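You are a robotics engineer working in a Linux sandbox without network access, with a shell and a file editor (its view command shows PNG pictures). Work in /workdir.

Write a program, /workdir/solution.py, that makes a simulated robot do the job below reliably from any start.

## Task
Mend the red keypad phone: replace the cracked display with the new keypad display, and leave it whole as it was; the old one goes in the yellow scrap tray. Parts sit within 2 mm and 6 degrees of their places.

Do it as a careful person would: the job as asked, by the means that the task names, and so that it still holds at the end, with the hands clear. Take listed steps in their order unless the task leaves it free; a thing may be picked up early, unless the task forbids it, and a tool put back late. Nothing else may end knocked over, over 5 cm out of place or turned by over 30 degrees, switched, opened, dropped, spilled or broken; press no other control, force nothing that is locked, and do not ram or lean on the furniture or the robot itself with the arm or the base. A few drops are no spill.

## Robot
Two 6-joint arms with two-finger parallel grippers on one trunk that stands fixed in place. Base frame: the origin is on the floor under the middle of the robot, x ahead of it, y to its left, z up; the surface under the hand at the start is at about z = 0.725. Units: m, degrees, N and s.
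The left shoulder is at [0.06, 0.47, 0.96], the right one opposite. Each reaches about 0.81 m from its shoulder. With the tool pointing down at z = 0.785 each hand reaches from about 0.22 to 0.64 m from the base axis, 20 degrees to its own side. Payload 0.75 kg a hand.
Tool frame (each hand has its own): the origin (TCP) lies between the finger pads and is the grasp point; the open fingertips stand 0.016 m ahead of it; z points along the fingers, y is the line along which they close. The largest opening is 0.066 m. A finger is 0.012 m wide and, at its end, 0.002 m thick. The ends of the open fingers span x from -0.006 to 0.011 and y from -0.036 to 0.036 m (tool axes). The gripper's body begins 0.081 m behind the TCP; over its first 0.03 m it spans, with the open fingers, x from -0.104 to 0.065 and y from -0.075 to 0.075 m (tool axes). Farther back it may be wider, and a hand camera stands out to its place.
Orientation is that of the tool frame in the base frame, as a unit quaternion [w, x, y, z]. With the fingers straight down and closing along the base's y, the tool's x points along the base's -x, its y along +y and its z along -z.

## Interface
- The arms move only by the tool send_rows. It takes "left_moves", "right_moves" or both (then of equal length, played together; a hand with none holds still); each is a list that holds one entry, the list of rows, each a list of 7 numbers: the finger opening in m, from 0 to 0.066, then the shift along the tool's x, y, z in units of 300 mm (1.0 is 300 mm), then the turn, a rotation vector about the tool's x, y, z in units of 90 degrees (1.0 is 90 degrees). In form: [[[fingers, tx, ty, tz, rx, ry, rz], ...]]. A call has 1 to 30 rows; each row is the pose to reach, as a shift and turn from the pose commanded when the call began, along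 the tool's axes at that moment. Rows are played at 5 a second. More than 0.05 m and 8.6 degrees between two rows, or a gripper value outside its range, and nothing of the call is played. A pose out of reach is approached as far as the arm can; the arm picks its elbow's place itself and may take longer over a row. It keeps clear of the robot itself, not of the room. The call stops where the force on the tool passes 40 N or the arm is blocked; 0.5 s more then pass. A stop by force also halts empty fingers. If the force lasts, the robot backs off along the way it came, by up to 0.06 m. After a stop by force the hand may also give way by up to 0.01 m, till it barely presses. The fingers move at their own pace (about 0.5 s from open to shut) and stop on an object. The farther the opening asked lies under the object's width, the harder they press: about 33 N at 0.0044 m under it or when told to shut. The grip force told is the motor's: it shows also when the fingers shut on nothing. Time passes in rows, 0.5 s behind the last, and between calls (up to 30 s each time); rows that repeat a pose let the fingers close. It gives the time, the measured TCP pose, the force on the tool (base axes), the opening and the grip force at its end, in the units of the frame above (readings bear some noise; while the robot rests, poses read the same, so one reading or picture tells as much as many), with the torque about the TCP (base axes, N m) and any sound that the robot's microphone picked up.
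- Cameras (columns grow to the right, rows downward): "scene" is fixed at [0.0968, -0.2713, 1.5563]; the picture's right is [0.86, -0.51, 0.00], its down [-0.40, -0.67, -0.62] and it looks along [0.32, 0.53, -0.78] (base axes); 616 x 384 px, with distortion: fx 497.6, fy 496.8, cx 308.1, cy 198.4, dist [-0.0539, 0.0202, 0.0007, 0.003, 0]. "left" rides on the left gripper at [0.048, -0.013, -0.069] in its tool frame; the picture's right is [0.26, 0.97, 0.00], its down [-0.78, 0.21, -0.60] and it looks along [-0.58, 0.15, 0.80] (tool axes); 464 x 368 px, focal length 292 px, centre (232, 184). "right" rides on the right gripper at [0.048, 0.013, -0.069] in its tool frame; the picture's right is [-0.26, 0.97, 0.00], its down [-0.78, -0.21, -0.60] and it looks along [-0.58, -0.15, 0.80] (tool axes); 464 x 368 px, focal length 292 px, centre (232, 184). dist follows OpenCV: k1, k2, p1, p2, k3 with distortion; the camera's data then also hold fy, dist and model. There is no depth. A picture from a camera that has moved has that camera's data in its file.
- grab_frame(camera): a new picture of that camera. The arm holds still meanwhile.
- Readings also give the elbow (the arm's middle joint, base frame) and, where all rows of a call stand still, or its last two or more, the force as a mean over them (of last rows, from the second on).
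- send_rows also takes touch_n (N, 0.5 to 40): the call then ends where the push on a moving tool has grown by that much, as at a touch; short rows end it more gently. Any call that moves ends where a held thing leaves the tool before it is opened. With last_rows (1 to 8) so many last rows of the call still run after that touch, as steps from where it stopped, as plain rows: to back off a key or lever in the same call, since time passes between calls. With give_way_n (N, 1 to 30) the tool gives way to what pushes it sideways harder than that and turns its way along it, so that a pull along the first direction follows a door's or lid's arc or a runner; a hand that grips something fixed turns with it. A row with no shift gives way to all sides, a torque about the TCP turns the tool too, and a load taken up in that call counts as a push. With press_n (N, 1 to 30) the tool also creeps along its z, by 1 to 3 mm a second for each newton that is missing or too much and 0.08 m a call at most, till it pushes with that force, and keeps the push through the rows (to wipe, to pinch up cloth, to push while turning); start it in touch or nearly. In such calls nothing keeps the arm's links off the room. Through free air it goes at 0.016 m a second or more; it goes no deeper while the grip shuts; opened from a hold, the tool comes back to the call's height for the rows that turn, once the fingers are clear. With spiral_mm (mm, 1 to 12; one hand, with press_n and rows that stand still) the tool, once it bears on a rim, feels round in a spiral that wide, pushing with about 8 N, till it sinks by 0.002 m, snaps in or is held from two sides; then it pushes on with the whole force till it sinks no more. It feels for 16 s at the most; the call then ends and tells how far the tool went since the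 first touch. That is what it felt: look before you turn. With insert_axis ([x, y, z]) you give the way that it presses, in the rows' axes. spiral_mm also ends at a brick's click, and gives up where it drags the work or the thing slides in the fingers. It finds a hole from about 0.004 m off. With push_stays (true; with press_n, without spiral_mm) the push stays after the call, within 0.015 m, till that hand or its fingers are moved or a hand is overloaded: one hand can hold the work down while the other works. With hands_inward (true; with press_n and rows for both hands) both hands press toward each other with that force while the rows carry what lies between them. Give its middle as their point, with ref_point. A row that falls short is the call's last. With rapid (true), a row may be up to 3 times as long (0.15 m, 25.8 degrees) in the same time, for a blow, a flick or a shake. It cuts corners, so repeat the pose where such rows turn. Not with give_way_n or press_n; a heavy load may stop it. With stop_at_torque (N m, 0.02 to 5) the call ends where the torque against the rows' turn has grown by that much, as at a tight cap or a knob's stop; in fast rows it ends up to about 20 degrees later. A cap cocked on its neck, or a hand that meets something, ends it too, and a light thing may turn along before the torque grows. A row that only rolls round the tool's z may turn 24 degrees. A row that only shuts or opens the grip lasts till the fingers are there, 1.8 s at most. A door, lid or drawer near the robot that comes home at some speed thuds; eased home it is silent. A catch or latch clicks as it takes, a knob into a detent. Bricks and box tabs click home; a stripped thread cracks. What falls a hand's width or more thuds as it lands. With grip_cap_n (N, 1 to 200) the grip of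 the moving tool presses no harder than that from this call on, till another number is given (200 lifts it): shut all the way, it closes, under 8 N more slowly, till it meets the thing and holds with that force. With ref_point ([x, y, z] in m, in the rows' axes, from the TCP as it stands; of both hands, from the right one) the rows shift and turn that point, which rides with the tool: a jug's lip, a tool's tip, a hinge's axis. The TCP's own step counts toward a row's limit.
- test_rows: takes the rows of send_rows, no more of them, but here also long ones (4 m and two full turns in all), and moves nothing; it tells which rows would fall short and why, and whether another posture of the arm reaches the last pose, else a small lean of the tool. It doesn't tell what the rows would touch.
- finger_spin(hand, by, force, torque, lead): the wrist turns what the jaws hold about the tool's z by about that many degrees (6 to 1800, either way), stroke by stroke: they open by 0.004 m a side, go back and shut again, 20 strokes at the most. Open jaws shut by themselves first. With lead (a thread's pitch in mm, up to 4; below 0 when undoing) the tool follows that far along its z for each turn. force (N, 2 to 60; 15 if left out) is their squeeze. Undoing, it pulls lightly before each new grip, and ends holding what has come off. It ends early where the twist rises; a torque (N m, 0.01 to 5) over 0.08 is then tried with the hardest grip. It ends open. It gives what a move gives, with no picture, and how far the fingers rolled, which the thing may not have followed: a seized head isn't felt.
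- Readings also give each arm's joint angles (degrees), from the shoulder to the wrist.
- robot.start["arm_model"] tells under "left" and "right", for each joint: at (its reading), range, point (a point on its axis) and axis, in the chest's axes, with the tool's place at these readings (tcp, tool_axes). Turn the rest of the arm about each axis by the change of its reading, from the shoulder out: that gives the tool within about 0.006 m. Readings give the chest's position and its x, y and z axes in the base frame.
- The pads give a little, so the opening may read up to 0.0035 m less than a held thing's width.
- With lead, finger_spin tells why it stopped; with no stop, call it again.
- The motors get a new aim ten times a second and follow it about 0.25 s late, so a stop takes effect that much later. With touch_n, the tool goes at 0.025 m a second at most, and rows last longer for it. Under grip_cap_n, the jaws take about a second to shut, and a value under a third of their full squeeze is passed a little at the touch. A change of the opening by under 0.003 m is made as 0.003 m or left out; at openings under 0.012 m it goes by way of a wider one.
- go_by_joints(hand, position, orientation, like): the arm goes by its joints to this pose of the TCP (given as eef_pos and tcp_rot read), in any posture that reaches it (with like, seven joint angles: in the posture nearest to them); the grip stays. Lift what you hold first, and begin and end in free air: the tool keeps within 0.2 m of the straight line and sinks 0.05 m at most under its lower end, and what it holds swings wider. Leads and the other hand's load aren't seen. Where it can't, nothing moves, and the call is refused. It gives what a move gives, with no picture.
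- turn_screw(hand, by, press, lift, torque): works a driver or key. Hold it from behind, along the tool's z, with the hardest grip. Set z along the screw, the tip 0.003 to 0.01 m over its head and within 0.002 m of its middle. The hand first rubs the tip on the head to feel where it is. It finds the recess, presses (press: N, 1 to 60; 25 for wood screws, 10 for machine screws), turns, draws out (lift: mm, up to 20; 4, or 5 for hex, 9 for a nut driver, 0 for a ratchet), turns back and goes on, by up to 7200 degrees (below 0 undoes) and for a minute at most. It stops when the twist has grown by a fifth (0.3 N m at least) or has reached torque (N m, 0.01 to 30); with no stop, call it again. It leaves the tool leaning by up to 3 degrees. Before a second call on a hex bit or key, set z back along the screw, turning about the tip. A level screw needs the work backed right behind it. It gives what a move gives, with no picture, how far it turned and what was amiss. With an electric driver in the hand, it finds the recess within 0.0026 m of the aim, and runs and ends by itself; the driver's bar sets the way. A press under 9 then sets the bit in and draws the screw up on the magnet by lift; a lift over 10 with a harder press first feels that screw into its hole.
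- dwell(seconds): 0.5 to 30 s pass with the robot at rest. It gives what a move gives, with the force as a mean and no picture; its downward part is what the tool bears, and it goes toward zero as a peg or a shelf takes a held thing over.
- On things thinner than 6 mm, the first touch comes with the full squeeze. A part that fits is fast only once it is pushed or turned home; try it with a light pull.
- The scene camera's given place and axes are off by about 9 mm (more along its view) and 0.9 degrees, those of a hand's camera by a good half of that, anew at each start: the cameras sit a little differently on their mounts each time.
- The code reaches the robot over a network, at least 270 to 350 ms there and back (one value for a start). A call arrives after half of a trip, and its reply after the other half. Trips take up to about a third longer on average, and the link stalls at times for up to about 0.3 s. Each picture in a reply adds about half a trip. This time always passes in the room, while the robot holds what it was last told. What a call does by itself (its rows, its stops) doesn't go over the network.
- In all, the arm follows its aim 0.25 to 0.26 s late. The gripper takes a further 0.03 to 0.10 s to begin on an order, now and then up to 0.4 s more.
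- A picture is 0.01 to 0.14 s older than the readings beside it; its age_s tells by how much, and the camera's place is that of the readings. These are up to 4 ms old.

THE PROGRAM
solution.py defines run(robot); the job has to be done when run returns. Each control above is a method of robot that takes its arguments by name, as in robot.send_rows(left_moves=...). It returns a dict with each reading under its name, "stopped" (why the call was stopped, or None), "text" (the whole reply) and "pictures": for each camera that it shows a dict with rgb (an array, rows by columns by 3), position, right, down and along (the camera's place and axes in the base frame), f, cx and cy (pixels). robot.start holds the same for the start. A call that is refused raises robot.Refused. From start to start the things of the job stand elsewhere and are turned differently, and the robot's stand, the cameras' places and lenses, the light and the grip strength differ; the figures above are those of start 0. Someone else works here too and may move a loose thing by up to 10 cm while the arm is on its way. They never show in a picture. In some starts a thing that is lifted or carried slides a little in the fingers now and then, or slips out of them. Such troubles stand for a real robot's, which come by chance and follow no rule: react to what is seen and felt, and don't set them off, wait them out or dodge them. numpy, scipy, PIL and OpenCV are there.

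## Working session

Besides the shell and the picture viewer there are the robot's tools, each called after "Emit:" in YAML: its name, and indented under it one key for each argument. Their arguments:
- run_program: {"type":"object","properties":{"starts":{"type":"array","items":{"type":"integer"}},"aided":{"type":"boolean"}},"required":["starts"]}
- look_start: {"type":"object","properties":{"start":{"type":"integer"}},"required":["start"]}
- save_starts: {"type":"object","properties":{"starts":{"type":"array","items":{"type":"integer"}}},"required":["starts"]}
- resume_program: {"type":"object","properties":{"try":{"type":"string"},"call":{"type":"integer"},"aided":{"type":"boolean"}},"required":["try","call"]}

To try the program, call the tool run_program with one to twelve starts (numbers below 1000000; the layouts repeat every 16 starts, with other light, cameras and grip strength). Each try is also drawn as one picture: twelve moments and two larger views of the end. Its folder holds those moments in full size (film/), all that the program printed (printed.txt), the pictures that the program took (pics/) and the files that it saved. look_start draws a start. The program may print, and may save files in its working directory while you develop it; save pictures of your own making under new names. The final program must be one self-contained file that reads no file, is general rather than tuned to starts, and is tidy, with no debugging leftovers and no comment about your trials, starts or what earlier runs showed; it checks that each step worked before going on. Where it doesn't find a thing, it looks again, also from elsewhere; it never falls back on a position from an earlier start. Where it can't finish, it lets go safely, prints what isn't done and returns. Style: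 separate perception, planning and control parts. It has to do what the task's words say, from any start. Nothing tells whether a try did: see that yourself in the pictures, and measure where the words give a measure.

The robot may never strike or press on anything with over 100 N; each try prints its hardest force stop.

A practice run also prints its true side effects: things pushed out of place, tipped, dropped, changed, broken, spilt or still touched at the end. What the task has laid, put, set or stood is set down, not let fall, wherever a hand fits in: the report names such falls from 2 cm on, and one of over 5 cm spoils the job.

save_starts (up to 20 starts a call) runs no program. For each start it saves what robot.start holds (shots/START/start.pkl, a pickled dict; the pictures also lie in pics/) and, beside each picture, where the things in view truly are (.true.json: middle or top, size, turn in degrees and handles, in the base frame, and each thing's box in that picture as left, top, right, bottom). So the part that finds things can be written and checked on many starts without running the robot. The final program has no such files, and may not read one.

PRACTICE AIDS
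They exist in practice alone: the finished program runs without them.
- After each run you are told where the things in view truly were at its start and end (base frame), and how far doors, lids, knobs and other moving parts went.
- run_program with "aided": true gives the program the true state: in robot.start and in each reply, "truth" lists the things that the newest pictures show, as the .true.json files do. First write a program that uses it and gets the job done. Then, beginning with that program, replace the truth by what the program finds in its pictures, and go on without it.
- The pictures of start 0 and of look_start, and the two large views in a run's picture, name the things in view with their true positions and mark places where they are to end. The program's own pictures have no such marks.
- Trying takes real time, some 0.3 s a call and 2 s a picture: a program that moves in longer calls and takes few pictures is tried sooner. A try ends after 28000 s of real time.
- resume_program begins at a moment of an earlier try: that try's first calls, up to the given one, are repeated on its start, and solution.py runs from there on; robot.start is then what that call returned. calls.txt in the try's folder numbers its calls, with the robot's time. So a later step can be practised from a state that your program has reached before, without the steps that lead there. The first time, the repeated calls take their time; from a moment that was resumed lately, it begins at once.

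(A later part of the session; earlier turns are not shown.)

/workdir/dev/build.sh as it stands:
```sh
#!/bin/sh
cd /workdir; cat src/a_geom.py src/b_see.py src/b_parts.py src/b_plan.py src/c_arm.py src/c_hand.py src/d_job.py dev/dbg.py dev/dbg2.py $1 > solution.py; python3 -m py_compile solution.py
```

Emit:
run_program:
  starts: [35,46,50,52,53,56,58,59,60,61,70,73]

```text
start 35: the program ran to its end; ended at 500 s after 314 calls; force stops 0; side effects: none; picture: runs/071_start35/film.png
truly, at the start (base frame, m): new keypad display middle [0.368, 0.075, 0.738], turned -90.0 degrees; grey keypad middle [0.343, 0.17, 0.763], turned -90.0 degrees; keypad phone body middle [0.37, 0.17, 0.753], turned -90.0 degrees; steel display bezel middle [0.392, 0.17, 0.76], turned -90.0 degrees; red front cover middle [0.37, 0.17, 0.76], turned -90.0 degrees; cracked display middle [0.392, 0.17, 0.758], turned -90.0 degrees; scrap top [0.345, -0.014, 0.733], turned -102.0 degrees; phone vice middle [0.37, 0.17, 0.742], turned -90.0 degrees; green repair mat middle [0.37, 0.17, 0.73], turned -90.0 degrees; yellow scrap tray middle [0.345, -0.014, 0.74], turned -102.0 degrees; spare battery middle [0.55, 0.265, 0.727], turned -84.0 degrees; spare battery middle [0.562, 0.18, 0.727], turned -93.0 degrees; charger switch middle [0.525, -0.15, 0.747], turned to -12.0 degrees (shut -12.0, open 12.0); red screwdriver middle [0.57, 0.013, 0.732], turned -86.0 degrees; spare battery middle [0.574, 0.095, 0.727], turned -88.0 degrees; battery charger middle [0.57, -0.12, 0.737], turned -90.0 degrees
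truly, at the end (base frame, m): new keypad display middle [0.391, 0.17, 0.758], turned -90.0 degrees; grey keypad middle [0.342, 0.17, 0.763], turned -90.0 degrees; keypad phone body middle [0.37, 0.17, 0.753], turned -90.0 degrees; steel display bezel middle [0.392, 0.17, 0.76], turned -90.0 degrees; red front cover middle [0.37, 0.17, 0.76], turned -90.0 degrees; cracked display middle [0.343, -0.014, 0.735], turned -90.0 degrees; scrap top [0.345, -0.014, 0.733], turned -102.0 degrees; phone vice middle [0.37, 0.17, 0.742], turned -90.0 degrees; heat knob middle [0.563, -0.457, 0.761], turned to 0.0 degrees (shut 0.0, open 120.0); green repair mat middle [0.37, 0.17, 0.73], turned -90.0 degrees; spare battery middle [0.55, 0.265, 0.727], turned -84.0 degrees; charger switch middle [0.525, -0.15, 0.747], turned to -12.0 degrees (shut -12.0, open 12.0); spare battery middle [0.562, 0.18, 0.727], turned -93.0 degrees; battery charger middle [0.57, -0.12, 0.737], turned -90.0 degrees; stand rest middle [0.653, 0.592, 0.764], turned to 0.0 degrees (shut -15.0, open 30.0); yellow scrap tray middle [0.345, -0.014, 0.74], turned -102.0 degrees
truly, parts that move: charger switch turns from -12 (shut) to 12 (open) degrees: -12 at the start, -12 to -12 on the way, -12 at the end; stand rest turns from -15 (shut) to 30 (open) degrees: 0 at the start, 0 to 0 on the way, 0 at the end; heat knob turns from 0 (shut) to 120 (open) degrees: 0 at the start, 0 to 0 on the way, 0 at the end
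trouble: a move ended early (stopped in row 6 (left hand): the held thing left the tool; the commanded pose is now the measured one)
trouble: a move ended early (stopped in row 12 (left hand): the held thing left the tool; the commanded pose is now the measured one)
trouble: a move ended early (out of reach)

start 46: the program ran to its end; ended at 446 s after 303 calls; force stops 0; side effects: none; picture: runs/071_start46/film.png
truly, at the start (base frame, m): new keypad display middle [0.467, -0.025, 0.738], turned -90.0 degrees; grey keypad middle [0.443, 0.07, 0.763], turned -90.0 degrees; keypad phone body middle [0.47, 0.07, 0.753], turned -90.0 degrees; steel display bezel middle [0.492, 0.07, 0.76], turned -90.0 degrees; red front cover middle [0.47, 0.07, 0.76], turned -90.0 degrees; cracked display middle [0.492, 0.07, 0.758], turned -90.0 degrees; scrap top [0.47, -0.11, 0.733], turned -90.0 degrees; phone vice middle [0.47, 0.07, 0.742], turned -90.0 degrees; green repair mat middle [0.47, 0.07, 0.73], turned -90.0 degrees; yellow scrap tray middle [0.47, -0.11, 0.74], turned -90.0 degrees; spare battery middle [0.65, 0.165, 0.727], turned -84.0 degrees
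truly, at the end (base frame, m): new keypad display middle [0.491, 0.07, 0.758], turned -90.0 degrees; grey keypad middle [0.442, 0.07, 0.763], turned -90.0 degrees; steel display bezel middle [0.492, 0.07, 0.76], turned -90.0 degrees; red front cover middle [0.47, 0.07, 0.76], turned -90.0 degrees; yellow scrap tray middle [0.472, -0.107, 0.74], turned -90.0 degrees; charger switch middle [0.625, -0.25, 0.747], turned to -12.0 degrees (shut -12.0, open 12.0); phone vice middle [0.47, 0.07, 0.742], turned -90.0 degrees; green repair mat middle [0.47, 0.07, 0.73], turned -90.0 degrees; heat knob middle [0.663, -0.557, 0.761], turned to 0.0 degrees (shut 0.0, open 120.0); battery charger middle [0.67, -0.22, 0.737], turned -90.0 degrees
truly, parts that move: charger switch turns from -12 (shut) to 12 (open) degrees: -12 at the start, -12 to -12 on the way, -12 at the end; heat knob turns from 0 (shut) to 120 (open) degrees: 0 at the start, 0 to 0 on the way, 0 at the end; stand rest turns from -15 (shut) to 30 (open) degrees: 0 at the start, 0 to 0 on the way, 0 at the end

start 50: the program ran to its end; ended at 528 s after 353 calls; force stops 0; side effects: none; picture: runs/071_start50/film.png
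truly, at the start (base frame, m): new keypad display middle [0.367, -0.075, 0.738], turned -90.0 degrees; grey keypad middle [0.342, 0.02, 0.763], turned -90.0 degrees; keypad phone body middle [0.37, 0.02, 0.753], turned -90.0 degrees; steel display bezel middle [0.391, 0.02, 0.76], turned -90.0 degrees; red front cover middle [0.37, 0.02, 0.76], turned -90.0 degrees; cracked display middle [0.391, 0.02, 0.758], turned -90.0 degrees; scrap top [0.37, -0.16, 0.733], turned -90.0 degrees; yellow scrap tray middle [0.37, -0.16, 0.74], turned -90.0 degrees; charger switch middle [0.525, -0.3, 0.747], turned to -12.0 degrees (shut -12.0, open 12.0); battery charger middle [0.57, -0.27, 0.737], turned -90.0 degrees; red screwdriver middle [0.57, -0.137, 0.732], turned -86.0 degrees; spare battery middle [0.574, -0.055, 0.727], turned -88.0 degrees; phone vice middle [0.37, 0.02, 0.742], turned -90.0 degrees; green repair mat middle [0.37, 0.02, 0.73], turned -90.0 degrees; battery charger cord middle [0.729, -0.262, 0.734]; spare battery middle [0.562, 0.03, 0.727], turned -93.0 degrees
truly, at the end (base frame, m): new keypad display middle [0.391, 0.02, 0.758], turned -90.0 degrees; grey keypad middle [0.342, 0.02, 0.763], turned -90.0 degrees; keypad phone body middle [0.37, 0.02, 0.753], turned -90.0 degrees; steel display bezel middle [0.392, 0.02, 0.76], turned -90.0 degrees; red front cover middle [0.37, 0.02, 0.76], turned -90.0 degrees; cracked display middle [0.372, -0.16, 0.735], turned -138.0 degrees; scrap top [0.37, -0.16, 0.733], turned -90.0 degrees; charger switch middle [0.525, -0.3, 0.747], turned to -12.0 degrees (shut -12.0, open 12.0); yellow scrap tray middle [0.37, -0.16, 0.74], turned -90.0 degrees; battery charger middle [0.57, -0.27, 0.737],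 turned -90.0 degrees; stand rest middle [0.653, 0.442, 0.764], turned to 0.0 degrees (shut -15.0, open 30.0); heat knob middle [0.563, -0.607, 0.761], turned to 0.0 degrees (shut 0.0, open 120.0); red screwdriver middle [0.57, -0.137, 0.732], turned -86.0 degrees; phone stand middle [0.672, 0.43, 0.74], turned -152.0 degrees; spare battery middle [0.55, 0.115, 0.727], turned -84.0 degrees; phone vice middle [0.37, 0.02, 0.742], turned -90.0 degrees
truly, parts that move: charger switch turns from -12 (shut) to 12 (open) degrees: -12 at the start, -12 to -12 on the way, -12 at the end; heat knob turns from 0 (shut) to 120 (open) degrees: 0 at the start, 0 to 0 on the way, 0 at the end; stand rest turns from -15 (shut) to 30 (open) degrees: 0 at the start, 0 to 0 on the way, 0 at the end

start 52: the program ran to its end; ended at 535 s after 357 calls; force stops 0; side effects: none; picture: runs/071_start52/film.png
truly, at the start (base frame, m): new keypad display middle [0.317, -0.075, 0.738], turned -90.0 degrees; grey keypad middle [0.293, 0.02, 0.763], turned -90.0 degrees; keypad phone body middle [0.32, 0.02, 0.753], turned -90.0 degrees; steel display bezel middle [0.342, 0.02, 0.76], turned -90.0 degrees; red front cover middle [0.32, 0.02, 0.76], turned -90.0 degrees; cracked display middle [0.342, 0.02, 0.758], turned -90.0 degrees; scrap top [0.332, -0.166, 0.733], turned -81.0 degrees; yellow scrap tray middle [0.332, -0.166, 0.74], turned -81.0 degrees; charger switch middle [0.475, -0.3, 0.747], turned to -12.0 degrees (shut -12.0, open 12.0); red screwdriver middle [0.52, -0.137, 0.732], turned -86.0 degrees; battery charger middle [0.52, -0.27, 0.737], turned -90.0 degrees; phone vice middle [0.32, 0.02, 0.742], turned -90.0 degrees; spare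 battery middle [0.524, -0.055, 0.727], turned -88.0 degrees; green repair mat middle [0.32, 0.02, 0.73], turned -90.0 degrees; spare battery middle [0.5, 0.115, 0.727], turned -84.0 degrees; spare battery middle [0.512, 0.03, 0.727], turned -93.0 degrees
truly, at the end (base frame, m): new keypad display middle [0.341, 0.02, 0.758], turned -90.0 degrees; grey keypad middle [0.292, 0.02, 0.763], turned -90.0 degrees; keypad phone body middle [0.32, 0.02, 0.753], turned -90.0 degrees; steel display bezel middle [0.342, 0.02, 0.76], turned -90.0 degrees; red front cover middle [0.32, 0.02, 0.76], turned -90.0 degrees; cracked display middle [0.331, -0.164, 0.735], turned -92.0 degrees; scrap top [0.332, -0.166, 0.733], turned -80.0 degrees; charger switch middle [0.475, -0.3, 0.747], turned to -12.0 degrees (shut -12.0, open 12.0); battery charger middle [0.52, -0.27, 0.737], turned -90.0 degrees; yellow scrap tray middle [0.332, -0.166, 0.74], turned -80.0 degrees; stand rest middle [0.603, 0.442, 0.764], turned to 0.0 degrees (shut -15.0, open 30.0); heat knob middle [0.513, -0.607, 0.761], turned to 0.0 degrees (shut 0.0, open 120.0); cleaning brush middle [0.58, 0.525, 0.735], turned -136.0 degrees; phone stand middle [0.622, 0.43, 0.74], turned -152.0 degrees; red screwdriver middle [0.52, -0.137, 0.732], turned -86.0 degrees; green circuit board middle [0.606, 0.509, 0.726], turned -103.0 degrees
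truly, parts that move: charger switch turns from -12 (shut) to 12 (open) degrees: -12 at the start, -12 to -12 on the way, -12 at the end; stand rest turns from -15 (shut) to 30 (open) degrees: 0 at the start, 0 to 0 on the way, 0 at the end; heat knob turns from 0 (shut) to 120 (open) degrees: 0 at the start, 0 to 0 on the way, 0 at the end
trouble: the cover is not where it was expected

start 53: the program ran to its end; ended at 438 s after 308 calls; force stops 0; side effects: none; picture: runs/071_start53/film.png
truly, at the start (base frame, m): new keypad display middle [0.368, 0.025, 0.738], turned -90.0 degrees; grey keypad middle [0.343, 0.12, 0.763], turned -90.0 degrees; keypad phone body middle [0.37, 0.12, 0.753], turned -90.0 degrees; steel display bezel middle [0.392, 0.12, 0.76], turned -90.0 degrees; red front cover middle [0.37, 0.12, 0.76], turned -90.0 degrees; cracked display middle [0.392, 0.12, 0.758], turned -90.0 degrees; scrap top [0.37, -0.06, 0.733], turned -90.0 degrees; phone vice middle [0.37, 0.12, 0.742], turned -90.0 degrees; green repair mat middle [0.37, 0.12, 0.73], turned -90.0 degrees; spare battery middle [0.55, 0.215, 0.727], turned -84.0 degrees; yellow scrap tray middle [0.37, -0.06, 0.74], turned -90.0 degrees; spare battery middle [0.562, 0.13, 0.727], turned -93.0 degrees; small seal ring middle [0.571, 0.52, 0.727], turned -90.0 degrees; yellow cleaning sponge middle [0.665, 0.165, 0.733]; spare battery middle [0.574, 0.045, 0.727], turned -88.0 degrees; red screwdriver middle [0.57, -0.037, 0.732], turned -86.0 degrees
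truly, at the end (base frame, m): new keypad display middle [0.391, 0.12, 0.758], turned -90.0 degrees; grey keypad middle [0.342, 0.12, 0.763], turned -90.0 degrees; keypad phone body middle [0.37, 0.12, 0.753], turned -90.0 degrees; steel display bezel middle [0.391, 0.12, 0.76], turned -90.0 degrees; red front cover middle [0.37, 0.12, 0.76], turned -90.0 degrees; cracked display middle [0.372, -0.06, 0.735], turned -138.0 degrees; scrap top [0.37, -0.06, 0.733], turned -90.0 degrees; heat knob middle [0.563, -0.507, 0.761], turned to 0.0 degrees (shut 0.0, open 120.0); charger switch middle [0.525, -0.2, 0.747], turned to -12.0 degrees (shut -12.0, open 12.0); phone vice middle [0.37, 0.12, 0.742], turned -90.0 degrees; green repair mat middle [0.37, 0.12, 0.73], turned -90.0 degrees; spare battery middle [0.55, 0.215, 0.727], turned -84.0 degrees; small seal ring middle [0.571, 0.52, 0.727], turned -90.0 degrees; battery charger middle [0.57, -0.17, 0.737], turned -90.0 degrees; yellow scrap tray middle [0.37, -0.06, 0.74], turned -90.0 degrees; stand rest middle [0.653, 0.542, 0.764], turned to 0.0 degrees (shut -15.0, open 30.0)
truly, parts that move: heat knob turns from 0 (shut) to 120 (open) degrees: 0 at the start, 0 to 0 on the way, 0 at the end; charger switch turns from -12 (shut) to 12 (open) degrees: -12 at the start, -12 to -12 on the way, -12 at the end; stand rest turns from -15 (shut) to 30 (open) degrees: 0 at the start, 0 to 0 on the way, 0 at the end
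trouble: a move ended early (stopped in row 13 (left hand): the held thing left the tool; the commanded pose is now the measured one)

start 56: the program ran to its end; ended at 480 s after 318 calls; force stops 0; side effects: none; picture: runs/071_start56/film.png
truly, at the start (base frame, m): new keypad display middle [0.367, -0.125, 0.738], turned -90.0 degrees; grey keypad middle [0.342, -0.03, 0.763], turned -90.0 degrees; keypad phone body middle [0.37, -0.03, 0.753], turned -90.0 degrees; steel display bezel middle [0.391, -0.03, 0.76], turned -90.0 degrees; red front cover middle [0.37, -0.03, 0.76], turned -90.0 degrees; cracked display middle [0.391, -0.03, 0.758], turned -90.0 degrees; scrap top [0.37, -0.21, 0.733], turned -90.0 degrees; yellow scrap tray middle [0.37, -0.21, 0.74], turned -90.0 degrees; charger switch middle [0.525, -0.35, 0.747], turned to -12.0 degrees (shut -12.0, open 12.0); battery charger middle [0.57, -0.32, 0.737], turned -90.0 degrees; red screwdriver middle [0.57, -0.187, 0.732], turned -86.0 degrees; phone vice middle [0.37, -0.03, 0.742], turned -90.0 degrees; green repair mat middle [0.37, -0.03, 0.73], turned -90.0 degrees; spare battery middle [0.574, -0.105, 0.727], turned -88.0 degrees; spare battery middle [0.562, -0.02, 0.727], turned -93.0 degrees; spare battery middle [0.55, 0.065, 0.727], turned -84.0 degrees
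truly, at the end (base frame, m): new keypad display middle [0.391, -0.03, 0.758], turned -90.0 degrees; grey keypad middle [0.342, -0.03, 0.763], turned -90.0 degrees; keypad phone body middle [0.37, -0.03, 0.753], turned -90.0 degrees; steel display bezel middle [0.391, -0.03, 0.76], turned -90.0 degrees; red front cover middle [0.37, -0.03, 0.76], turned -90.0 degrees; cracked display middle [0.372, -0.21, 0.735], turned -138.0 degrees; scrap top [0.37, -0.21, 0.733], turned -90.0 degrees; yellow scrap tray middle [0.37, -0.21, 0.74], turned -90.0 degrees; charger switch middle [0.525, -0.35, 0.747], turned to -12.0 degrees (shut -12.0, open 12.0); battery charger middle [0.57, -0.32, 0.737], turned -90.0 degrees; stand rest middle [0.653, 0.392, 0.764], turned to 0.0 degrees (shut -15.0, open 30.0); red screwdriver middle [0.57, -0.187, 0.732], turned -86.0 degrees; cleaning brush middle [0.63, 0.475, 0.735], turned -136.0 degrees; green circuit board middle [0.656, 0.459, 0.726], turned -103.0 degrees; phone stand middle [0.672, 0.38, 0.74], turned -152.0 degrees; black cover plate middle [0.638, 0.538, 0.726], turned -111.0 degrees
truly, parts that move: charger switch turns from -12 (shut) to 12 (open) degrees: -12 at the start, -12 to -12 on the way, -12 at the end; stand rest turns from -15 (shut) to 30 (open) degrees: 0 at the start, 0 to 0 on the way, 0 at the end

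start 58: the program ran to its end; ended at 445 s after 297 calls; force stops 0; side effects: none; picture: runs/071_start58/film.png
truly, at the start (base frame, m): new keypad display middle [0.518, 0.025, 0.738], turned -90.0 degrees; grey keypad middle [0.493, 0.12, 0.763], turned -90.0 degrees; keypad phone body middle [0.52, 0.12, 0.753], turned -90.0 degrees; steel display bezel middle [0.542, 0.12, 0.76], turned -90.0 degrees; red front cover middle [0.52, 0.12, 0.76], turned -90.0 degrees; cracked display middle [0.542, 0.12, 0.758], turned -90.0 degrees; scrap top [0.52, -0.06, 0.733], turned -90.0 degrees; phone vice middle [0.52, 0.12, 0.742], turned -90.0 degrees; green repair mat middle [0.52, 0.12, 0.73], turned -90.0 degrees; yellow scrap tray middle [0.52, -0.06, 0.74], turned -90.0 degrees; spare battery middle [0.7, 0.215, 0.727], turned -84.0 degrees; spare battery middle [0.712, 0.13, 0.727], turned -93.0 degrees
truly, at the end (base frame, m): new keypad display middle [0.541, 0.12, 0.758], turned -90.0 degrees; grey keypad middle [0.492, 0.12, 0.763], turned -91.0 degrees; keypad phone body middle [0.519, 0.12, 0.753], turned -90.0 degrees; steel display bezel middle [0.541, 0.12, 0.76], turned -90.0 degrees; red front cover middle [0.519, 0.12, 0.76], turned -90.0 degrees; cracked display middle [0.525, -0.062, 0.735], turned -139.0 degrees; scrap top [0.521, -0.058, 0.733], turned -91.0 degrees; phone vice middle [0.519, 0.12, 0.742], turned -90.0 degrees; green repair mat middle [0.52, 0.12, 0.73], turned -90.0 degrees; yellow scrap tray middle [0.521, -0.058, 0.74], turned -91.0 degrees; charger switch middle [0.675, -0.2, 0.747], turned to -12.0 degrees (shut -12.0, open 12.0)
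truly, parts that move: charger switch turns from -12 (shut) to 12 (open) degrees: -12 at the start, -12 to -12 on the way, -12 at the end; stand rest turns from -15 (shut) to 30 (open) degrees: 0 at the start, 0 to 0 on the way, 0 at the end

start 59: the program ran to its end; ended at 472 s after 316 calls; force stops 0; side effects: none; picture: runs/071_start59/film.png
truly, at the start (base frame, m): new keypad display middle [0.418, 0.025, 0.738], turned -90.0 degrees; grey keypad middle [0.393, 0.12, 0.763], turned -90.0 degrees; keypad phone body middle [0.42, 0.12, 0.753], turned -90.0 degrees; steel display bezel middle [0.442, 0.12, 0.76], turned -90.0 degrees; red front cover middle [0.42, 0.12, 0.76], turned -90.0 degrees; cracked display middle [0.442, 0.12, 0.758], turned -90.0 degrees; scrap top [0.42, -0.06, 0.733], turned -90.0 degrees; yellow scrap tray middle [0.42, -0.06, 0.74], turned -90.0 degrees; phone vice middle [0.42, 0.12, 0.742], turned -90.0 degrees; green repair mat middle [0.42, 0.12, 0.73], turned -90.0 degrees; charger switch middle [0.575, -0.2, 0.747], turned to -12.0 degrees (shut -12.0, open 12.0); red screwdriver middle [0.62, -0.037, 0.732], turned -86.0 degrees; battery charger middle [0.62, -0.17, 0.737], turned -90.0 degrees; spare battery middle [0.6, 0.215, 0.727], turned -84.0 degrees; spare battery middle [0.624, 0.045, 0.727], turned -88.0 degrees; spare battery middle [0.612, 0.13, 0.727], turned -93.0 degrees
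truly, at the end (base frame, m): new keypad display middle [0.441, 0.12, 0.758], turned -90.0 degrees; grey keypad middle [0.392, 0.12, 0.763], turned -90.0 degrees; steel display bezel middle [0.441, 0.12, 0.76], turned -90.0 degrees; red front cover middle [0.42, 0.12, 0.76], turned -90.0 degrees; cracked display middle [0.423, -0.063, 0.735], turned -138.0 degrees; scrap top [0.42, -0.06, 0.733], turned -90.0 degrees; phone vice middle [0.42, 0.12, 0.742], turned -90.0 degrees; green repair mat middle [0.42, 0.12, 0.73], turned -90.0 degrees; heat knob middle [0.613, -0.507, 0.761], turned to 0.0 degrees (shut 0.0, open 120.0); charger switch middle [0.575, -0.2, 0.747], turned to -12.0 degrees (shut -12.0, open 12.0); spare battery middle [0.6, 0.215, 0.727], turned -84.0 degrees; yellow scrap tray middle [0.42, -0.06, 0.74], turned -90.0 degrees; battery charger middle [0.62, -0.17, 0.737], turned -90.0 degrees; spare battery middle [0.612, 0.13, 0.727], turned -93.0 degrees
truly, parts that move: charger switch turns from -12 (shut) to 12 (open) degrees: -12 at the start, -12 to -12 on the way, -12 at the end; heat knob turns from 0 (shut) to 120 (open) degrees: 0 at the start, 0 to 0 on the way, 0 at the end; stand rest turns from -15 (shut) to 30 (open) degrees: 0 at the start, 0 to 0 on the way, 0 at the end
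trouble: a move ended early (stopped in row 6 (left hand): the held thing left the tool; the commanded pose is now the measured one)

start 60: the program ran to its end; ended at 405 s after 283 calls; force stops 0; side effects: none; picture: runs/071_start60/film.png
truly, at the start (base frame, m): new keypad display middle [0.418, 0.075, 0.738], turned -90.0 degrees; grey keypad middle [0.393, 0.17, 0.763], turned -90.0 degrees; keypad phone body middle [0.42, 0.17, 0.753], turned -90.0 degrees; steel display bezel middle [0.442, 0.17, 0.76], turned -90.0 degrees; red front cover middle [0.42, 0.17, 0.76], turned -90.0 degrees; cracked display middle [0.442, 0.17, 0.758], turned -90.0 degrees; scrap top [0.42, -0.01, 0.733], turned -90.0 degrees; yellow scrap tray middle [0.42, -0.01, 0.74], turned -90.0 degrees; phone vice middle [0.42, 0.17, 0.742], turned -90.0 degrees; green repair mat middle [0.42, 0.17, 0.73], turned -90.0 degrees; charger switch middle [0.575, -0.15, 0.747], turned to -12.0 degrees (shut -12.0, open 12.0); spare battery middle [0.6, 0.265, 0.727], turned -84.0 degrees; red screwdriver middle [0.62, 0.013, 0.732], turned -86.0 degrees; battery charger middle [0.62, -0.12, 0.737], turned -90.0 degrees; spare battery middle [0.612, 0.18, 0.727], turned -93.0 degrees; spare battery middle [0.624, 0.095, 0.727], turned -88.0 degrees
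truly, at the end (base frame, m): new keypad display middle [0.441, 0.17, 0.758], turned -90.0 degrees; grey keypad middle [0.392, 0.17, 0.763], turned -90.0 degrees; keypad phone body middle [0.42, 0.17, 0.753], turned -90.0 degrees; steel display bezel middle [0.441, 0.17, 0.76], turned -90.0 degrees; red front cover middle [0.42, 0.17, 0.76], turned -90.0 degrees; phone vice middle [0.42, 0.17, 0.742], turned -90.0 degrees; green repair mat middle [0.42, 0.17, 0.73], turned -90.0 degrees; heat knob middle [0.613, -0.457, 0.761], turned to 0.0 degrees (shut 0.0, open 120.0); spare battery middle [0.6, 0.265, 0.727], turned -84.0 degrees; spare battery middle [0.612, 0.18, 0.727], turned -93.0 degrees
truly, parts that move: charger switch turns from -12 (shut) to 12 (open) degrees: -12 at the start, -12 to -12 on the way, -12 at the end; heat knob turns from 0 (shut) to 120 (open) degrees: 0 at the start, 0 to 0 on the way, 0 at the end; stand rest turns from -15 (shut) to 30 (open) degrees: 0 at the start, 0 to 0 on the way, 0 at the end

start 61: the program ran to its end; ended at 481 s after 332 calls; force stops 0; side effects: none; picture: runs/071_start61/film.png
truly, at the start (base frame, m): new keypad display middle [0.417, -0.125, 0.738], turned -90.0 degrees; grey keypad middle [0.392, -0.03, 0.763], turned -90.0 degrees; keypad phone body middle [0.42, -0.03, 0.753], turned -90.0 degrees; steel display bezel middle [0.441, -0.03, 0.76], turned -90.0 degrees; red front cover middle [0.42, -0.03, 0.76], turned -90.0 degrees; cracked display middle [0.441, -0.03, 0.758], turned -90.0 degrees; scrap top [0.331, -0.156, 0.733], turned -179.0 degrees; yellow scrap tray middle [0.331, -0.156, 0.74], turned -179.0 degrees; phone vice middle [0.42, -0.03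, 0.742], turned -90.0 degrees; green repair mat middle [0.42, -0.03, 0.73], turned -90.0 degrees; charger switch middle [0.575, -0.35, 0.747], turned to -12.0 degrees (shut -12.0, open 12.0); red screwdriver middle [0.62, -0.187, 0.732], turned -86.0 degrees; battery charger middle [0.62, -0.32, 0.737], turned -90.0 degrees; spare battery middle [0.624, -0.105, 0.727], turned -88.0 degrees
truly, at the end (base frame, m): new keypad display middle [0.441, -0.03, 0.758], turned -90.0 degrees; grey keypad middle [0.392, -0.03, 0.763], turned -90.0 degrees; keypad phone body middle [0.42, -0.03, 0.753], turned -90.0 degrees; steel display bezel middle [0.441, -0.03, 0.76], turned -91.0 degrees; red front cover middle [0.42, -0.03, 0.76], turned -90.0 degrees; cracked display middle [0.332, -0.152, 0.735], turned -155.0 degrees; scrap top [0.331, -0.156, 0.733], turned -179.0 degrees; charger switch middle [0.575, -0.35, 0.747], turned to -12.0 degrees (shut -12.0, open 12.0); yellow scrap tray middle [0.331, -0.156, 0.74], turned -179.0 degrees; battery charger middle [0.62, -0.32, 0.737], turned -90.0 degrees; red screwdriver middle [0.62, -0.187, 0.732], turned -86.0 degrees; stand rest middle [0.703, 0.392, 0.764], turned to 0.0 degrees (shut -15.0, open 30.0); phone vice middle [0.42, -0.03, 0.742], turned -90.0 degrees; cleaning brush middle [0.68, 0.475, 0.735], turned -136.0 degrees; green repair mat middle [0.42, -0.03, 0.73], turned -90.0 degrees
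truly, parts that move: charger switch turns from -12 (shut) to 12 (open) degrees: -12 at the start, -12 to -12 on the way, -12 at the end; stand rest turns from -15 (shut) to 30 (open) degrees: 0 at the start, 0 to 0 on the way, 0 at the end

start 70: the program ran to its end; ended at 540 s after 374 calls; force stops 0; side effects: none; picture: runs/071_start70/film.png
truly, at the start (base frame, m): new keypad display middle [0.417, -0.025, 0.738], turned -90.0 degrees; grey keypad middle [0.393, 0.07, 0.763], turned -90.0 degrees; keypad phone body middle [0.42, 0.07, 0.753], turned -90.0 degrees; steel display bezel middle [0.442, 0.07, 0.76], turned -90.0 degrees; red front cover middle [0.42, 0.07, 0.76], turned -90.0 degrees; cracked display middle [0.442, 0.07, 0.758], turned -90.0 degrees; scrap top [0.325, -0.052, 0.733], turned 5.0 degrees; yellow scrap tray middle [0.325, -0.052, 0.74], turned 5.0 degrees; phone vice middle [0.42, 0.07, 0.742], turned -90.0 degrees; green repair mat middle [0.42, 0.07, 0.73], turned -90.0 degrees; charger switch middle [0.575, -0.25, 0.747], turned to -12.0 degrees (shut -12.0, open 12.0); red screwdriver middle [0.62, -0.087, 0.732], turned -86.0 degrees; battery charger middle [0.62, -0.22, 0.737], turned -90.0 degrees; spare battery middle [0.624, -0.005, 0.727], turned -88.0 degrees; spare battery middle [0.612, 0.08, 0.727], turned -93.0 degrees; spare battery middle [0.6, 0.165, 0.727], turned -84.0 degrees
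truly, at the end (base frame, m): new keypad display middle [0.442, 0.07, 0.758], turned -90.0 degrees; grey keypad middle [0.392, 0.07, 0.763], turned -90.0 degrees; keypad phone body middle [0.42, 0.07, 0.753], turned -90.0 degrees; steel display bezel middle [0.442, 0.07, 0.76], turned -89.0 degrees; red front cover middle [0.42, 0.07, 0.76], turned -90.0 degrees; cracked display middle [0.322, -0.052, 0.735], turned -90.0 degrees; scrap top [0.325, -0.052, 0.733], turned 5.0 degrees; charger switch middle [0.575, -0.25, 0.747], turned to -12.0 degrees (shut -12.0, open 12.0); heat knob middle [0.613, -0.557, 0.761], turned to 0.0 degrees (shut 0.0, open 120.0); phone vice middle [0.42, 0.07, 0.742], turned -90.0 degrees; green repair mat middle [0.42, 0.07, 0.73], turned -90.0 degrees; battery charger middle [0.62, -0.22, 0.737], turned -90.0 degrees; yellow scrap tray middle [0.325, -0.052, 0.74], turned 5.0 degrees; spare battery middle [0.6, 0.165, 0.727], turned -84.0 degrees; stand rest middle [0.703, 0.492, 0.764], turned to 0.0 degrees (shut -15.0, open 30.0)
truly, parts that move: charger switch turns from -12 (shut) to 12 (open) degrees: -12 at the start, -12 to -12 on the way, -12 at the end; heat knob turns from 0 (shut) to 120 (open) degrees: 0 at the start, 0 to 0 on the way, 0 at the end; stand rest turns from -15 (shut) to 30 (open) degrees: 0 at the start, 0 to 0 on the way, 0 at the end
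trouble: a move ended early (out of reach)

start 73: the program ran to its end; ended at 509 s after 334 calls; force stops 0; side effects: none; picture: runs/071_start73/film.png
truly, at the start (base frame, m): new keypad display middle [0.467, -0.125, 0.738], turned -90.0 degrees; grey keypad middle [0.442, -0.03, 0.763], turned -90.0 degrees; keypad phone body middle [0.47, -0.03, 0.753], turned -90.0 degrees; steel display bezel middle [0.491, -0.03, 0.76], turned -90.0 degrees; red front cover middle [0.47, -0.03, 0.76], turned -90.0 degrees; cracked display middle [0.491, -0.03, 0.758], turned -90.0 degrees; scrap top [0.47, -0.21, 0.733], turned -90.0 degrees; yellow scrap tray middle [0.47, -0.21, 0.74], turned -90.0 degrees; phone vice middle [0.47, -0.03, 0.742], turned -90.0 degrees; charger switch middle [0.625, -0.35, 0.747], turned to -12.0 degrees (shut -12.0, open 12.0); green repair mat middle [0.47, -0.03, 0.73], turned -90.0 degrees; red screwdriver middle [0.67, -0.187, 0.732], turned -86.0 degrees; battery charger middle [0.67, -0.32, 0.737], turned -90.0 degrees; spare battery middle [0.674, -0.105, 0.727], turned -88.0 degrees
truly, at the end (base frame, m): new keypad display middle [0.49, -0.029, 0.758], turned -90.0 degrees; grey keypad middle [0.441, -0.029, 0.763], turned -90.0 degrees; keypad phone body middle [0.469, -0.029, 0.753], turned -90.0 degrees; steel display bezel middle [0.49, -0.029, 0.76], turned -90.0 degrees; red front cover middle [0.469, -0.029, 0.76], turned -90.0 degrees; cracked display middle [0.474, -0.209, 0.735], turned -150.0 degrees; scrap top [0.47, -0.21, 0.733], turned -90.0 degrees; yellow scrap tray middle [0.47, -0.21, 0.74], turned -90.0 degrees; charger switch middle [0.625, -0.35, 0.747], turned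 to -12.0 degrees (shut -12.0, open 12.0); battery charger middle [0.67, -0.32, 0.737], turned -90.0 degrees; phone vice middle [0.469, -0.029, 0.742], turned -90.0 degrees; red screwdriver middle [0.67, -0.187, 0.732], turned -86.0 degrees
truly, parts that move: charger switch turns from -12 (shut) to 12 (open) degrees: -12 at the start, -12 to -12 on the way, -12 at the end
```

```bash
cd /workdir; ls runs/071_start46 runs/071_start46/film; ls runs/071_start46/pics | wc -l; grep -n -i "reach" runs/071_start{35,70}/calls.txt | cut -c1-300 | head; sed -n 1,5p runs/071_start35/calls.txt | cut -c1-250
```

```text
runs/071_start46:
calls.txt
film
film.png
pics
printed.txt
solution.py

runs/071_start46/film:
00_0s.png
01_23s.png
02_48s.png
03_73s.png
04_95s.png
05_122s.png
06_148s.png
07_187s.png
08_232s.png
09_293s.png
10_365s.png
11_446s.png
150
1 2.9 s go_by_joints
2 5.9 s go_by_joints
3 7.6 s send_rows
4 8.0 s grab_frame
5 8.7 s grab_frame
```

View /workdir/runs/071_start46/film.png

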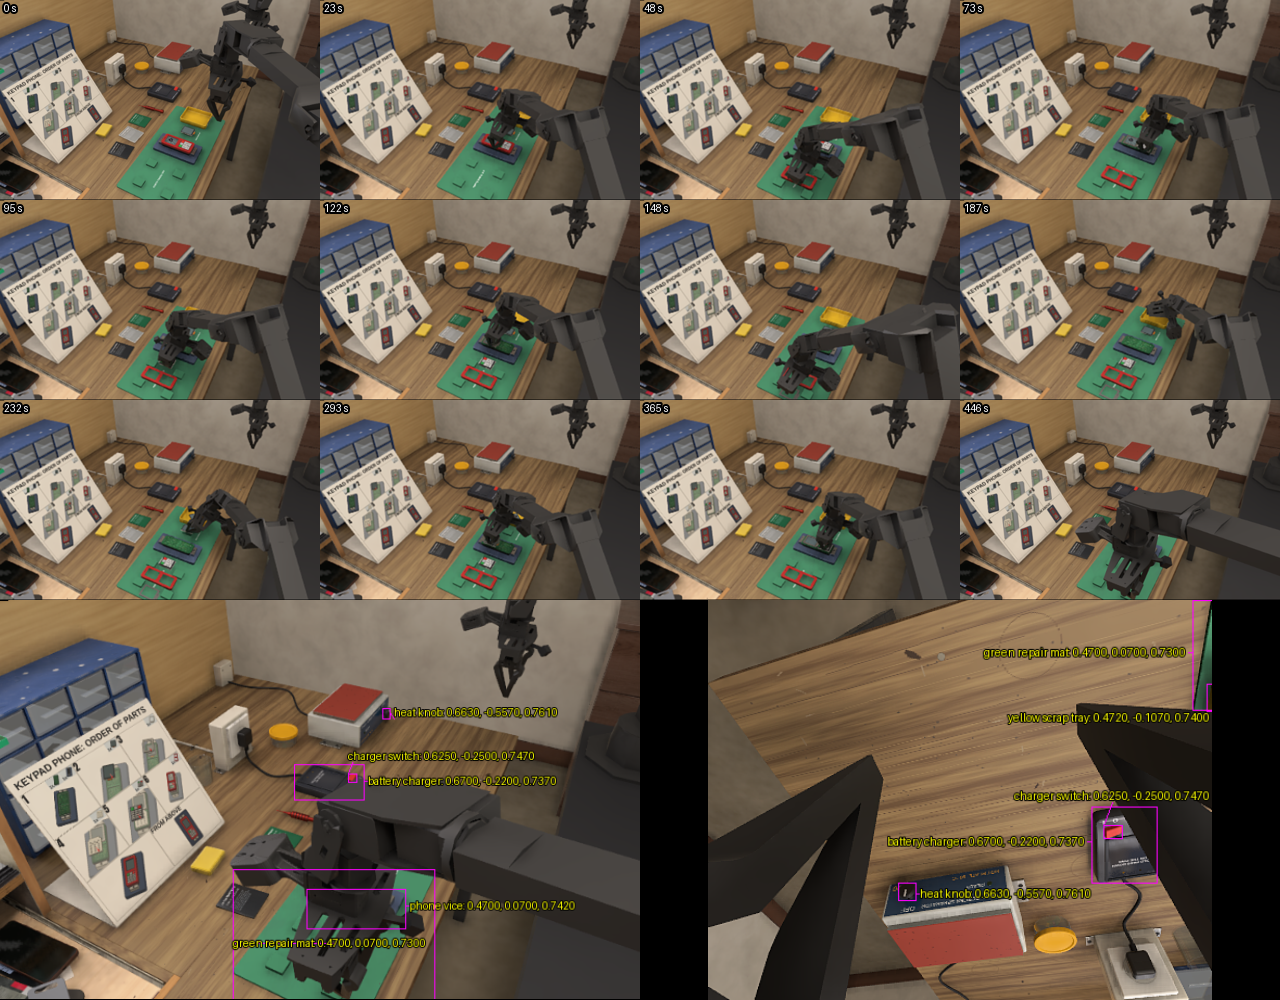

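```bash
cd /workdir && cat dev/mont.py | head -20; python3 - <<'E'
import glob,cv2,numpy as np
out=[]
for r in ('071_start46','071_start60','069_start43'):
    fs=sorted(glob.glob(f'runs/{r}/pics/*left.png')+glob.glob(f'runs/{r}/pics/*right.png'))
    ys=[]
    for f in fs:
        im=cv2.imread(f).astype(int); y=((im[...,2]>120)&(im[...,1]>90)&(im[...,0]<0.45*im[...,1])).mean(); ys.append(y)
    idx=[i for i,y in enumerate(ys) if y>0.5*max(ys)]
    print(r,[fs[i][-16:] for i in idx]); out.append(cv2.imread(fs[idx[-1]]))
cv2.imwrite('tmp/m.png',np.hstack(out))
E
```

```text
import sys,cv2,numpy as np,pickle,os
def load(f):
    if f.endswith('.pkl'):
        r=pickle.load(open(f,'rb')); p=r['pictures'] if 'pictures' in r else {'x':r}
        return list(p.values())[0]['rgb'][:,:,::-1].copy()
    return cv2.imread(f)
def mont(files,out,cols=2,s=2,crop=None):
    ims=[]
    for f in files:
        im=load(f) if isinstance(f,str) else f
        if crop: im=im[crop[1]:crop[3],crop[0]:crop[2]]
        im=cv2.resize(im,None,fx=s,fy=s,interpolation=cv2.INTER_CUBIC)
        if isinstance(f,str): cv2.putText(im,os.path.basename(f)[:-4],(5,im.shape[0]-8),0,0.6,(0,255,255),2)
        ims.append(im)
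    H=max(i.shape[0] for i in ims); W=max(i.shape[1] for i in ims)
    ims=[cv2.copyMakeBorder(i,0,H-i.shape[0],0,W-i.shape[1],cv2.BORDER_CONSTANT) for i in ims]
    while len(ims)%cols: ims.append(ims[0]*0)
    cv2.imwrite(out,np.vstack([np.hstack(ims[i:i+cols]) for i in range(0,len(ims),cols)]))
if __name__=='__main__':
    mont(sys.argv[4:],sys.argv[1],int(sys.argv[2]),float(sys.argv[3]))
071_start46 ['ics/169_left.png', 'ics/170_left.png']
071_start60 ['ics/011_left.png', 'ics/144_left.png', 'ics/154_left.png', 'ics/155_left.png']
069_start43 ['ics/137_left.png', 'ics/147_left.png', 'ics/148_left.png', 'ics/152_left.png']
```

View /workdir/tmp/m.png

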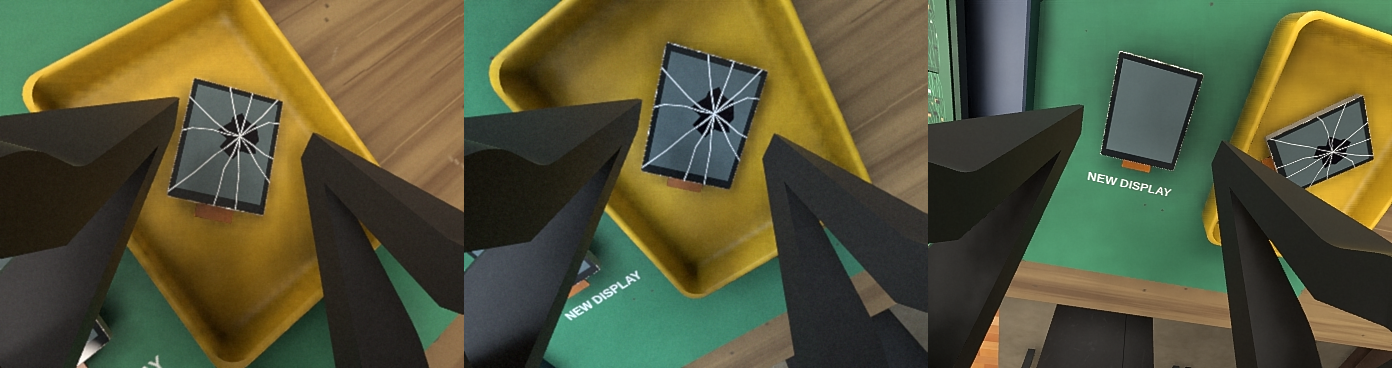

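```bash
cd /workdir; dev/build.sh dev/m0.py
```

```text
(no output)
```

Emit:
run_program:
  starts: [35,70,52]
  aided: true

```text
start 35: the program ran to its end; ended at 445 s after 216 calls; force stops 0; side effects: none; picture: runs/072_start35/film.png
truly, at the start (base frame, m): new keypad display middle [0.368, 0.075, 0.738], turned -90.0 degrees; grey keypad middle [0.343, 0.17, 0.763], turned -90.0 degrees; keypad phone body middle [0.37, 0.17, 0.753], turned -90.0 degrees; steel display bezel middle [0.392, 0.17, 0.76], turned -90.0 degrees; red front cover middle [0.37, 0.17, 0.76], turned -90.0 degrees; cracked display middle [0.392, 0.17, 0.758], turned -90.0 degrees; scrap top [0.345, -0.014, 0.733], turned -102.0 degrees; phone vice middle [0.37, 0.17, 0.742], turned -90.0 degrees; green repair mat middle [0.37, 0.17, 0.73], turned -90.0 degrees; yellow scrap tray middle [0.345, -0.014, 0.74], turned -102.0 degrees; spare battery middle [0.55, 0.265, 0.727], turned -84.0 degrees; spare battery middle [0.562, 0.18, 0.727], turned -93.0 degrees; charger switch middle [0.525, -0.15, 0.747], turned to -12.0 degrees (shut -12.0, open 12.0); red screwdriver middle [0.57, 0.013, 0.732], turned -86.0 degrees; spare battery middle [0.574, 0.095, 0.727], turned -88.0 degrees; battery charger middle [0.57, -0.12, 0.737], turned -90.0 degrees
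truly, at the end (base frame, m): new keypad display middle [0.368, 0.075, 0.738], turned -90.0 degrees; white key board middle [0.374, 0.247, 0.732], turned -90.0 degrees; grey keypad middle [0.373, 0.247, 0.736], turned -90.0 degrees; keypad phone body middle [0.37, 0.17, 0.753], turned -90.0 degrees; steel display bezel middle [0.37, 0.371, 0.731], turned -90.0 degrees; red front cover middle [0.368, 0.313, 0.733], turned -90.0 degrees; cracked display middle [0.36, 0.045, 0.739], turned -97.0 degrees; scrap top [0.345, -0.014, 0.733], turned -102.0 degrees; phone vice middle [0.37, 0.17, 0.742], turned -90.0 degrees; heat knob middle [0.563, -0.457, 0.761], turned to 0.0 degrees (shut 0.0, open 120.0); green repair mat middle [0.37, 0.17, 0.73], turned -90.0 degrees; spare battery middle [0.55, 0.265, 0.727], turned -84.0 degrees; charger switch middle [0.525, -0.15, 0.747], turned to -12.0 degrees (shut -12.0, open 12.0); spare battery middle [0.562, 0.18, 0.727], turned -93.0 degrees; battery charger middle [0.57, -0.12, 0.737], turned -90.0 degrees; stand rest middle [0.653, 0.592, 0.764], turned to 0.0 degrees (shut -15.0, open 30.0)
truly, parts that move: charger switch turns from -12 (shut) to 12 (open) degrees: -12 at the start, -12 to -12 on the way, -12 at the end; stand rest turns from -15 (shut) to 30 (open) degrees: 0 at the start, 0 to 0 on the way, 0 at the end; heat knob turns from 0 (shut) to 120 (open) degrees: 0 at the start, 0 to 0 on the way, 0 at the end
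trouble: a move ended early (stopped in row 9 (left hand): the held thing left the tool; the commanded pose is now the measured one)
trouble: the cracked display is not where it was expected
trouble: the cracked display is not where it was expected
trouble: the cracked display is not where it was expected
trouble: the cracked display is not where it was expected
trouble: the cracked display is not where it was expected
trouble: the cracked display is not where it was expected
trouble: the cracked display is not where it was expected
trouble: the cracked display is not where it was expected
not done: lay the cracked display in the scrap tray
not done: fit the new display
not done: fit the bezel
not done: fit the keypad with the key board
not done: fit the cover

start 70: the program ran to its end; ended at 500 s after 348 calls; force stops 0; side effects: none; picture: runs/072_start70/film.png
truly, at the start (base frame, m): new keypad display middle [0.417, -0.025, 0.738], turned -90.0 degrees; grey keypad middle [0.393, 0.07, 0.763], turned -90.0 degrees; keypad phone body middle [0.42, 0.07, 0.753], turned -90.0 degrees; steel display bezel middle [0.442, 0.07, 0.76], turned -90.0 degrees; red front cover middle [0.42, 0.07, 0.76], turned -90.0 degrees; cracked display middle [0.442, 0.07, 0.758], turned -90.0 degrees; scrap top [0.325, -0.052, 0.733], turned 5.0 degrees; yellow scrap tray middle [0.325, -0.052, 0.74], turned 5.0 degrees; phone vice middle [0.42, 0.07, 0.742], turned -90.0 degrees; green repair mat middle [0.42, 0.07, 0.73], turned -90.0 degrees; charger switch middle [0.575, -0.25, 0.747], turned to -12.0 degrees (shut -12.0, open 12.0); red screwdriver middle [0.62, -0.087, 0.732], turned -86.0 degrees; battery charger middle [0.62, -0.22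, 0.737], turned -90.0 degrees; spare battery middle [0.624, -0.005, 0.727], turned -88.0 degrees; spare battery middle [0.612, 0.08, 0.727], turned -93.0 degrees; spare battery middle [0.6, 0.165, 0.727], turned -84.0 degrees
truly, at the end (base frame, m): new keypad display middle [0.441, 0.07, 0.758], turned -90.0 degrees; grey keypad middle [0.392, 0.07, 0.763], turned -90.0 degrees; keypad phone body middle [0.42, 0.07, 0.753], turned -90.0 degrees; steel display bezel middle [0.441, 0.07, 0.76], turned -91.0 degrees; red front cover middle [0.42, 0.07, 0.76], turned -90.0 degrees; cracked display middle [0.325, -0.051, 0.735], turned -175.0 degrees; scrap top [0.325, -0.052, 0.733], turned 5.0 degrees; charger switch middle [0.575, -0.25, 0.747], turned to -12.0 degrees (shut -12.0, open 12.0); heat knob middle [0.613, -0.557, 0.761], turned to 0.0 degrees (shut 0.0, open 120.0); phone vice middle [0.42, 0.07, 0.742], turned -90.0 degrees; green repair mat middle [0.42, 0.07, 0.73], turned -90.0 degrees; battery charger middle [0.62, -0.22, 0.737], turned -90.0 degrees; yellow scrap tray middle [0.325, -0.052, 0.74], turned 5.0 degrees; spare battery middle [0.6, 0.165, 0.727], turned -84.0 degrees; stand rest middle [0.703, 0.492, 0.764], turned to 0.0 degrees (shut -15.0, open 30.0)
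truly, parts that move: charger switch turns from -12 (shut) to 12 (open) degrees: -12 at the start, -12 to -12 on the way, -12 at the end; heat knob turns from 0 (shut) to 120 (open) degrees: 0 at the start, 0 to 0 on the way, 0 at the end; stand rest turns from -15 (shut) to 30 (open) degrees: 0 at the start, 0 to 0 on the way, 0 at the end
trouble: a move ended early (stopped in row 3 (left hand): the held thing left the tool; the commanded pose is now the measured one)

start 52: the program ran to its end; ended at 519 s after 357 calls; force stops 0; side effects: none; picture: runs/072_start52/film.png
truly, at the start (base frame, m): new keypad display middle [0.317, -0.075, 0.738], turned -90.0 degrees; grey keypad middle [0.293, 0.02, 0.763], turned -90.0 degrees; keypad phone body middle [0.32, 0.02, 0.753], turned -90.0 degrees; steel display bezel middle [0.342, 0.02, 0.76], turned -90.0 degrees; red front cover middle [0.32, 0.02, 0.76], turned -90.0 degrees; cracked display middle [0.342, 0.02, 0.758], turned -90.0 degrees; scrap top [0.332, -0.166, 0.733], turned -81.0 degrees; yellow scrap tray middle [0.332, -0.166, 0.74], turned -81.0 degrees; charger switch middle [0.475, -0.3, 0.747], turned to -12.0 degrees (shut -12.0, open 12.0); red screwdriver middle [0.52, -0.137, 0.732], turned -86.0 degrees; battery charger middle [0.52, -0.27, 0.737], turned -90.0 degrees; phone vice middle [0.32, 0.02, 0.742], turned -90.0 degrees; spare battery middle [0.524, -0.055, 0.727], turned -88.0 degrees; green repair mat middle [0.32, 0.02, 0.73], turned -90.0 degrees; spare battery middle [0.5, 0.115, 0.727], turned -84.0 degrees; spare battery middle [0.512, 0.03, 0.727], turned -93.0 degrees
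truly, at the end (base frame, m): new keypad display middle [0.341, 0.02, 0.758], turned -90.0 degrees; grey keypad middle [0.292, 0.02, 0.763], turned -90.0 degrees; keypad phone body middle [0.32, 0.02, 0.753], turned -90.0 degrees; steel display bezel middle [0.341, 0.02, 0.76], turned -90.0 degrees; red front cover middle [0.32, 0.02, 0.76], turned -90.0 degrees; cracked display middle [0.331, -0.162, 0.735], turned -152.0 degrees; scrap top [0.332, -0.166, 0.733], turned -81.0 degrees; charger switch middle [0.475, -0.3, 0.747], turned to -12.0 degrees (shut -12.0, open 12.0); battery charger middle [0.52, -0.27, 0.737], turned -90.0 degrees; yellow scrap tray middle [0.332, -0.166, 0.74], turned -81.0 degrees; stand rest middle [0.603, 0.442, 0.764], turned to 0.0 degrees (shut -15.0, open 30.0); heat knob middle [0.513, -0.607, 0.761], turned to 0.0 degrees (shut 0.0, open 120.0); cleaning brush middle [0.58, 0.525, 0.735], turned -136.0 degrees; phone stand middle [0.622, 0.43, 0.74], turned -152.0 degrees; red screwdriver middle [0.52, -0.137, 0.732], turned -86.0 degrees; green circuit board middle [0.606, 0.509, 0.726], turned -103.0 degrees
truly, parts that move: charger switch turns from -12 (shut) to 12 (open) degrees: -12 at the start, -12 to -12 on the way, -12 at the end; stand rest turns from -15 (shut) to 30 (open) degrees: 0 at the start, 0 to 0 on the way, 0 at the end; heat knob turns from 0 (shut) to 120 (open) degrees: 0 at the start, 0 to 0 on the way, 0 at the end
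```

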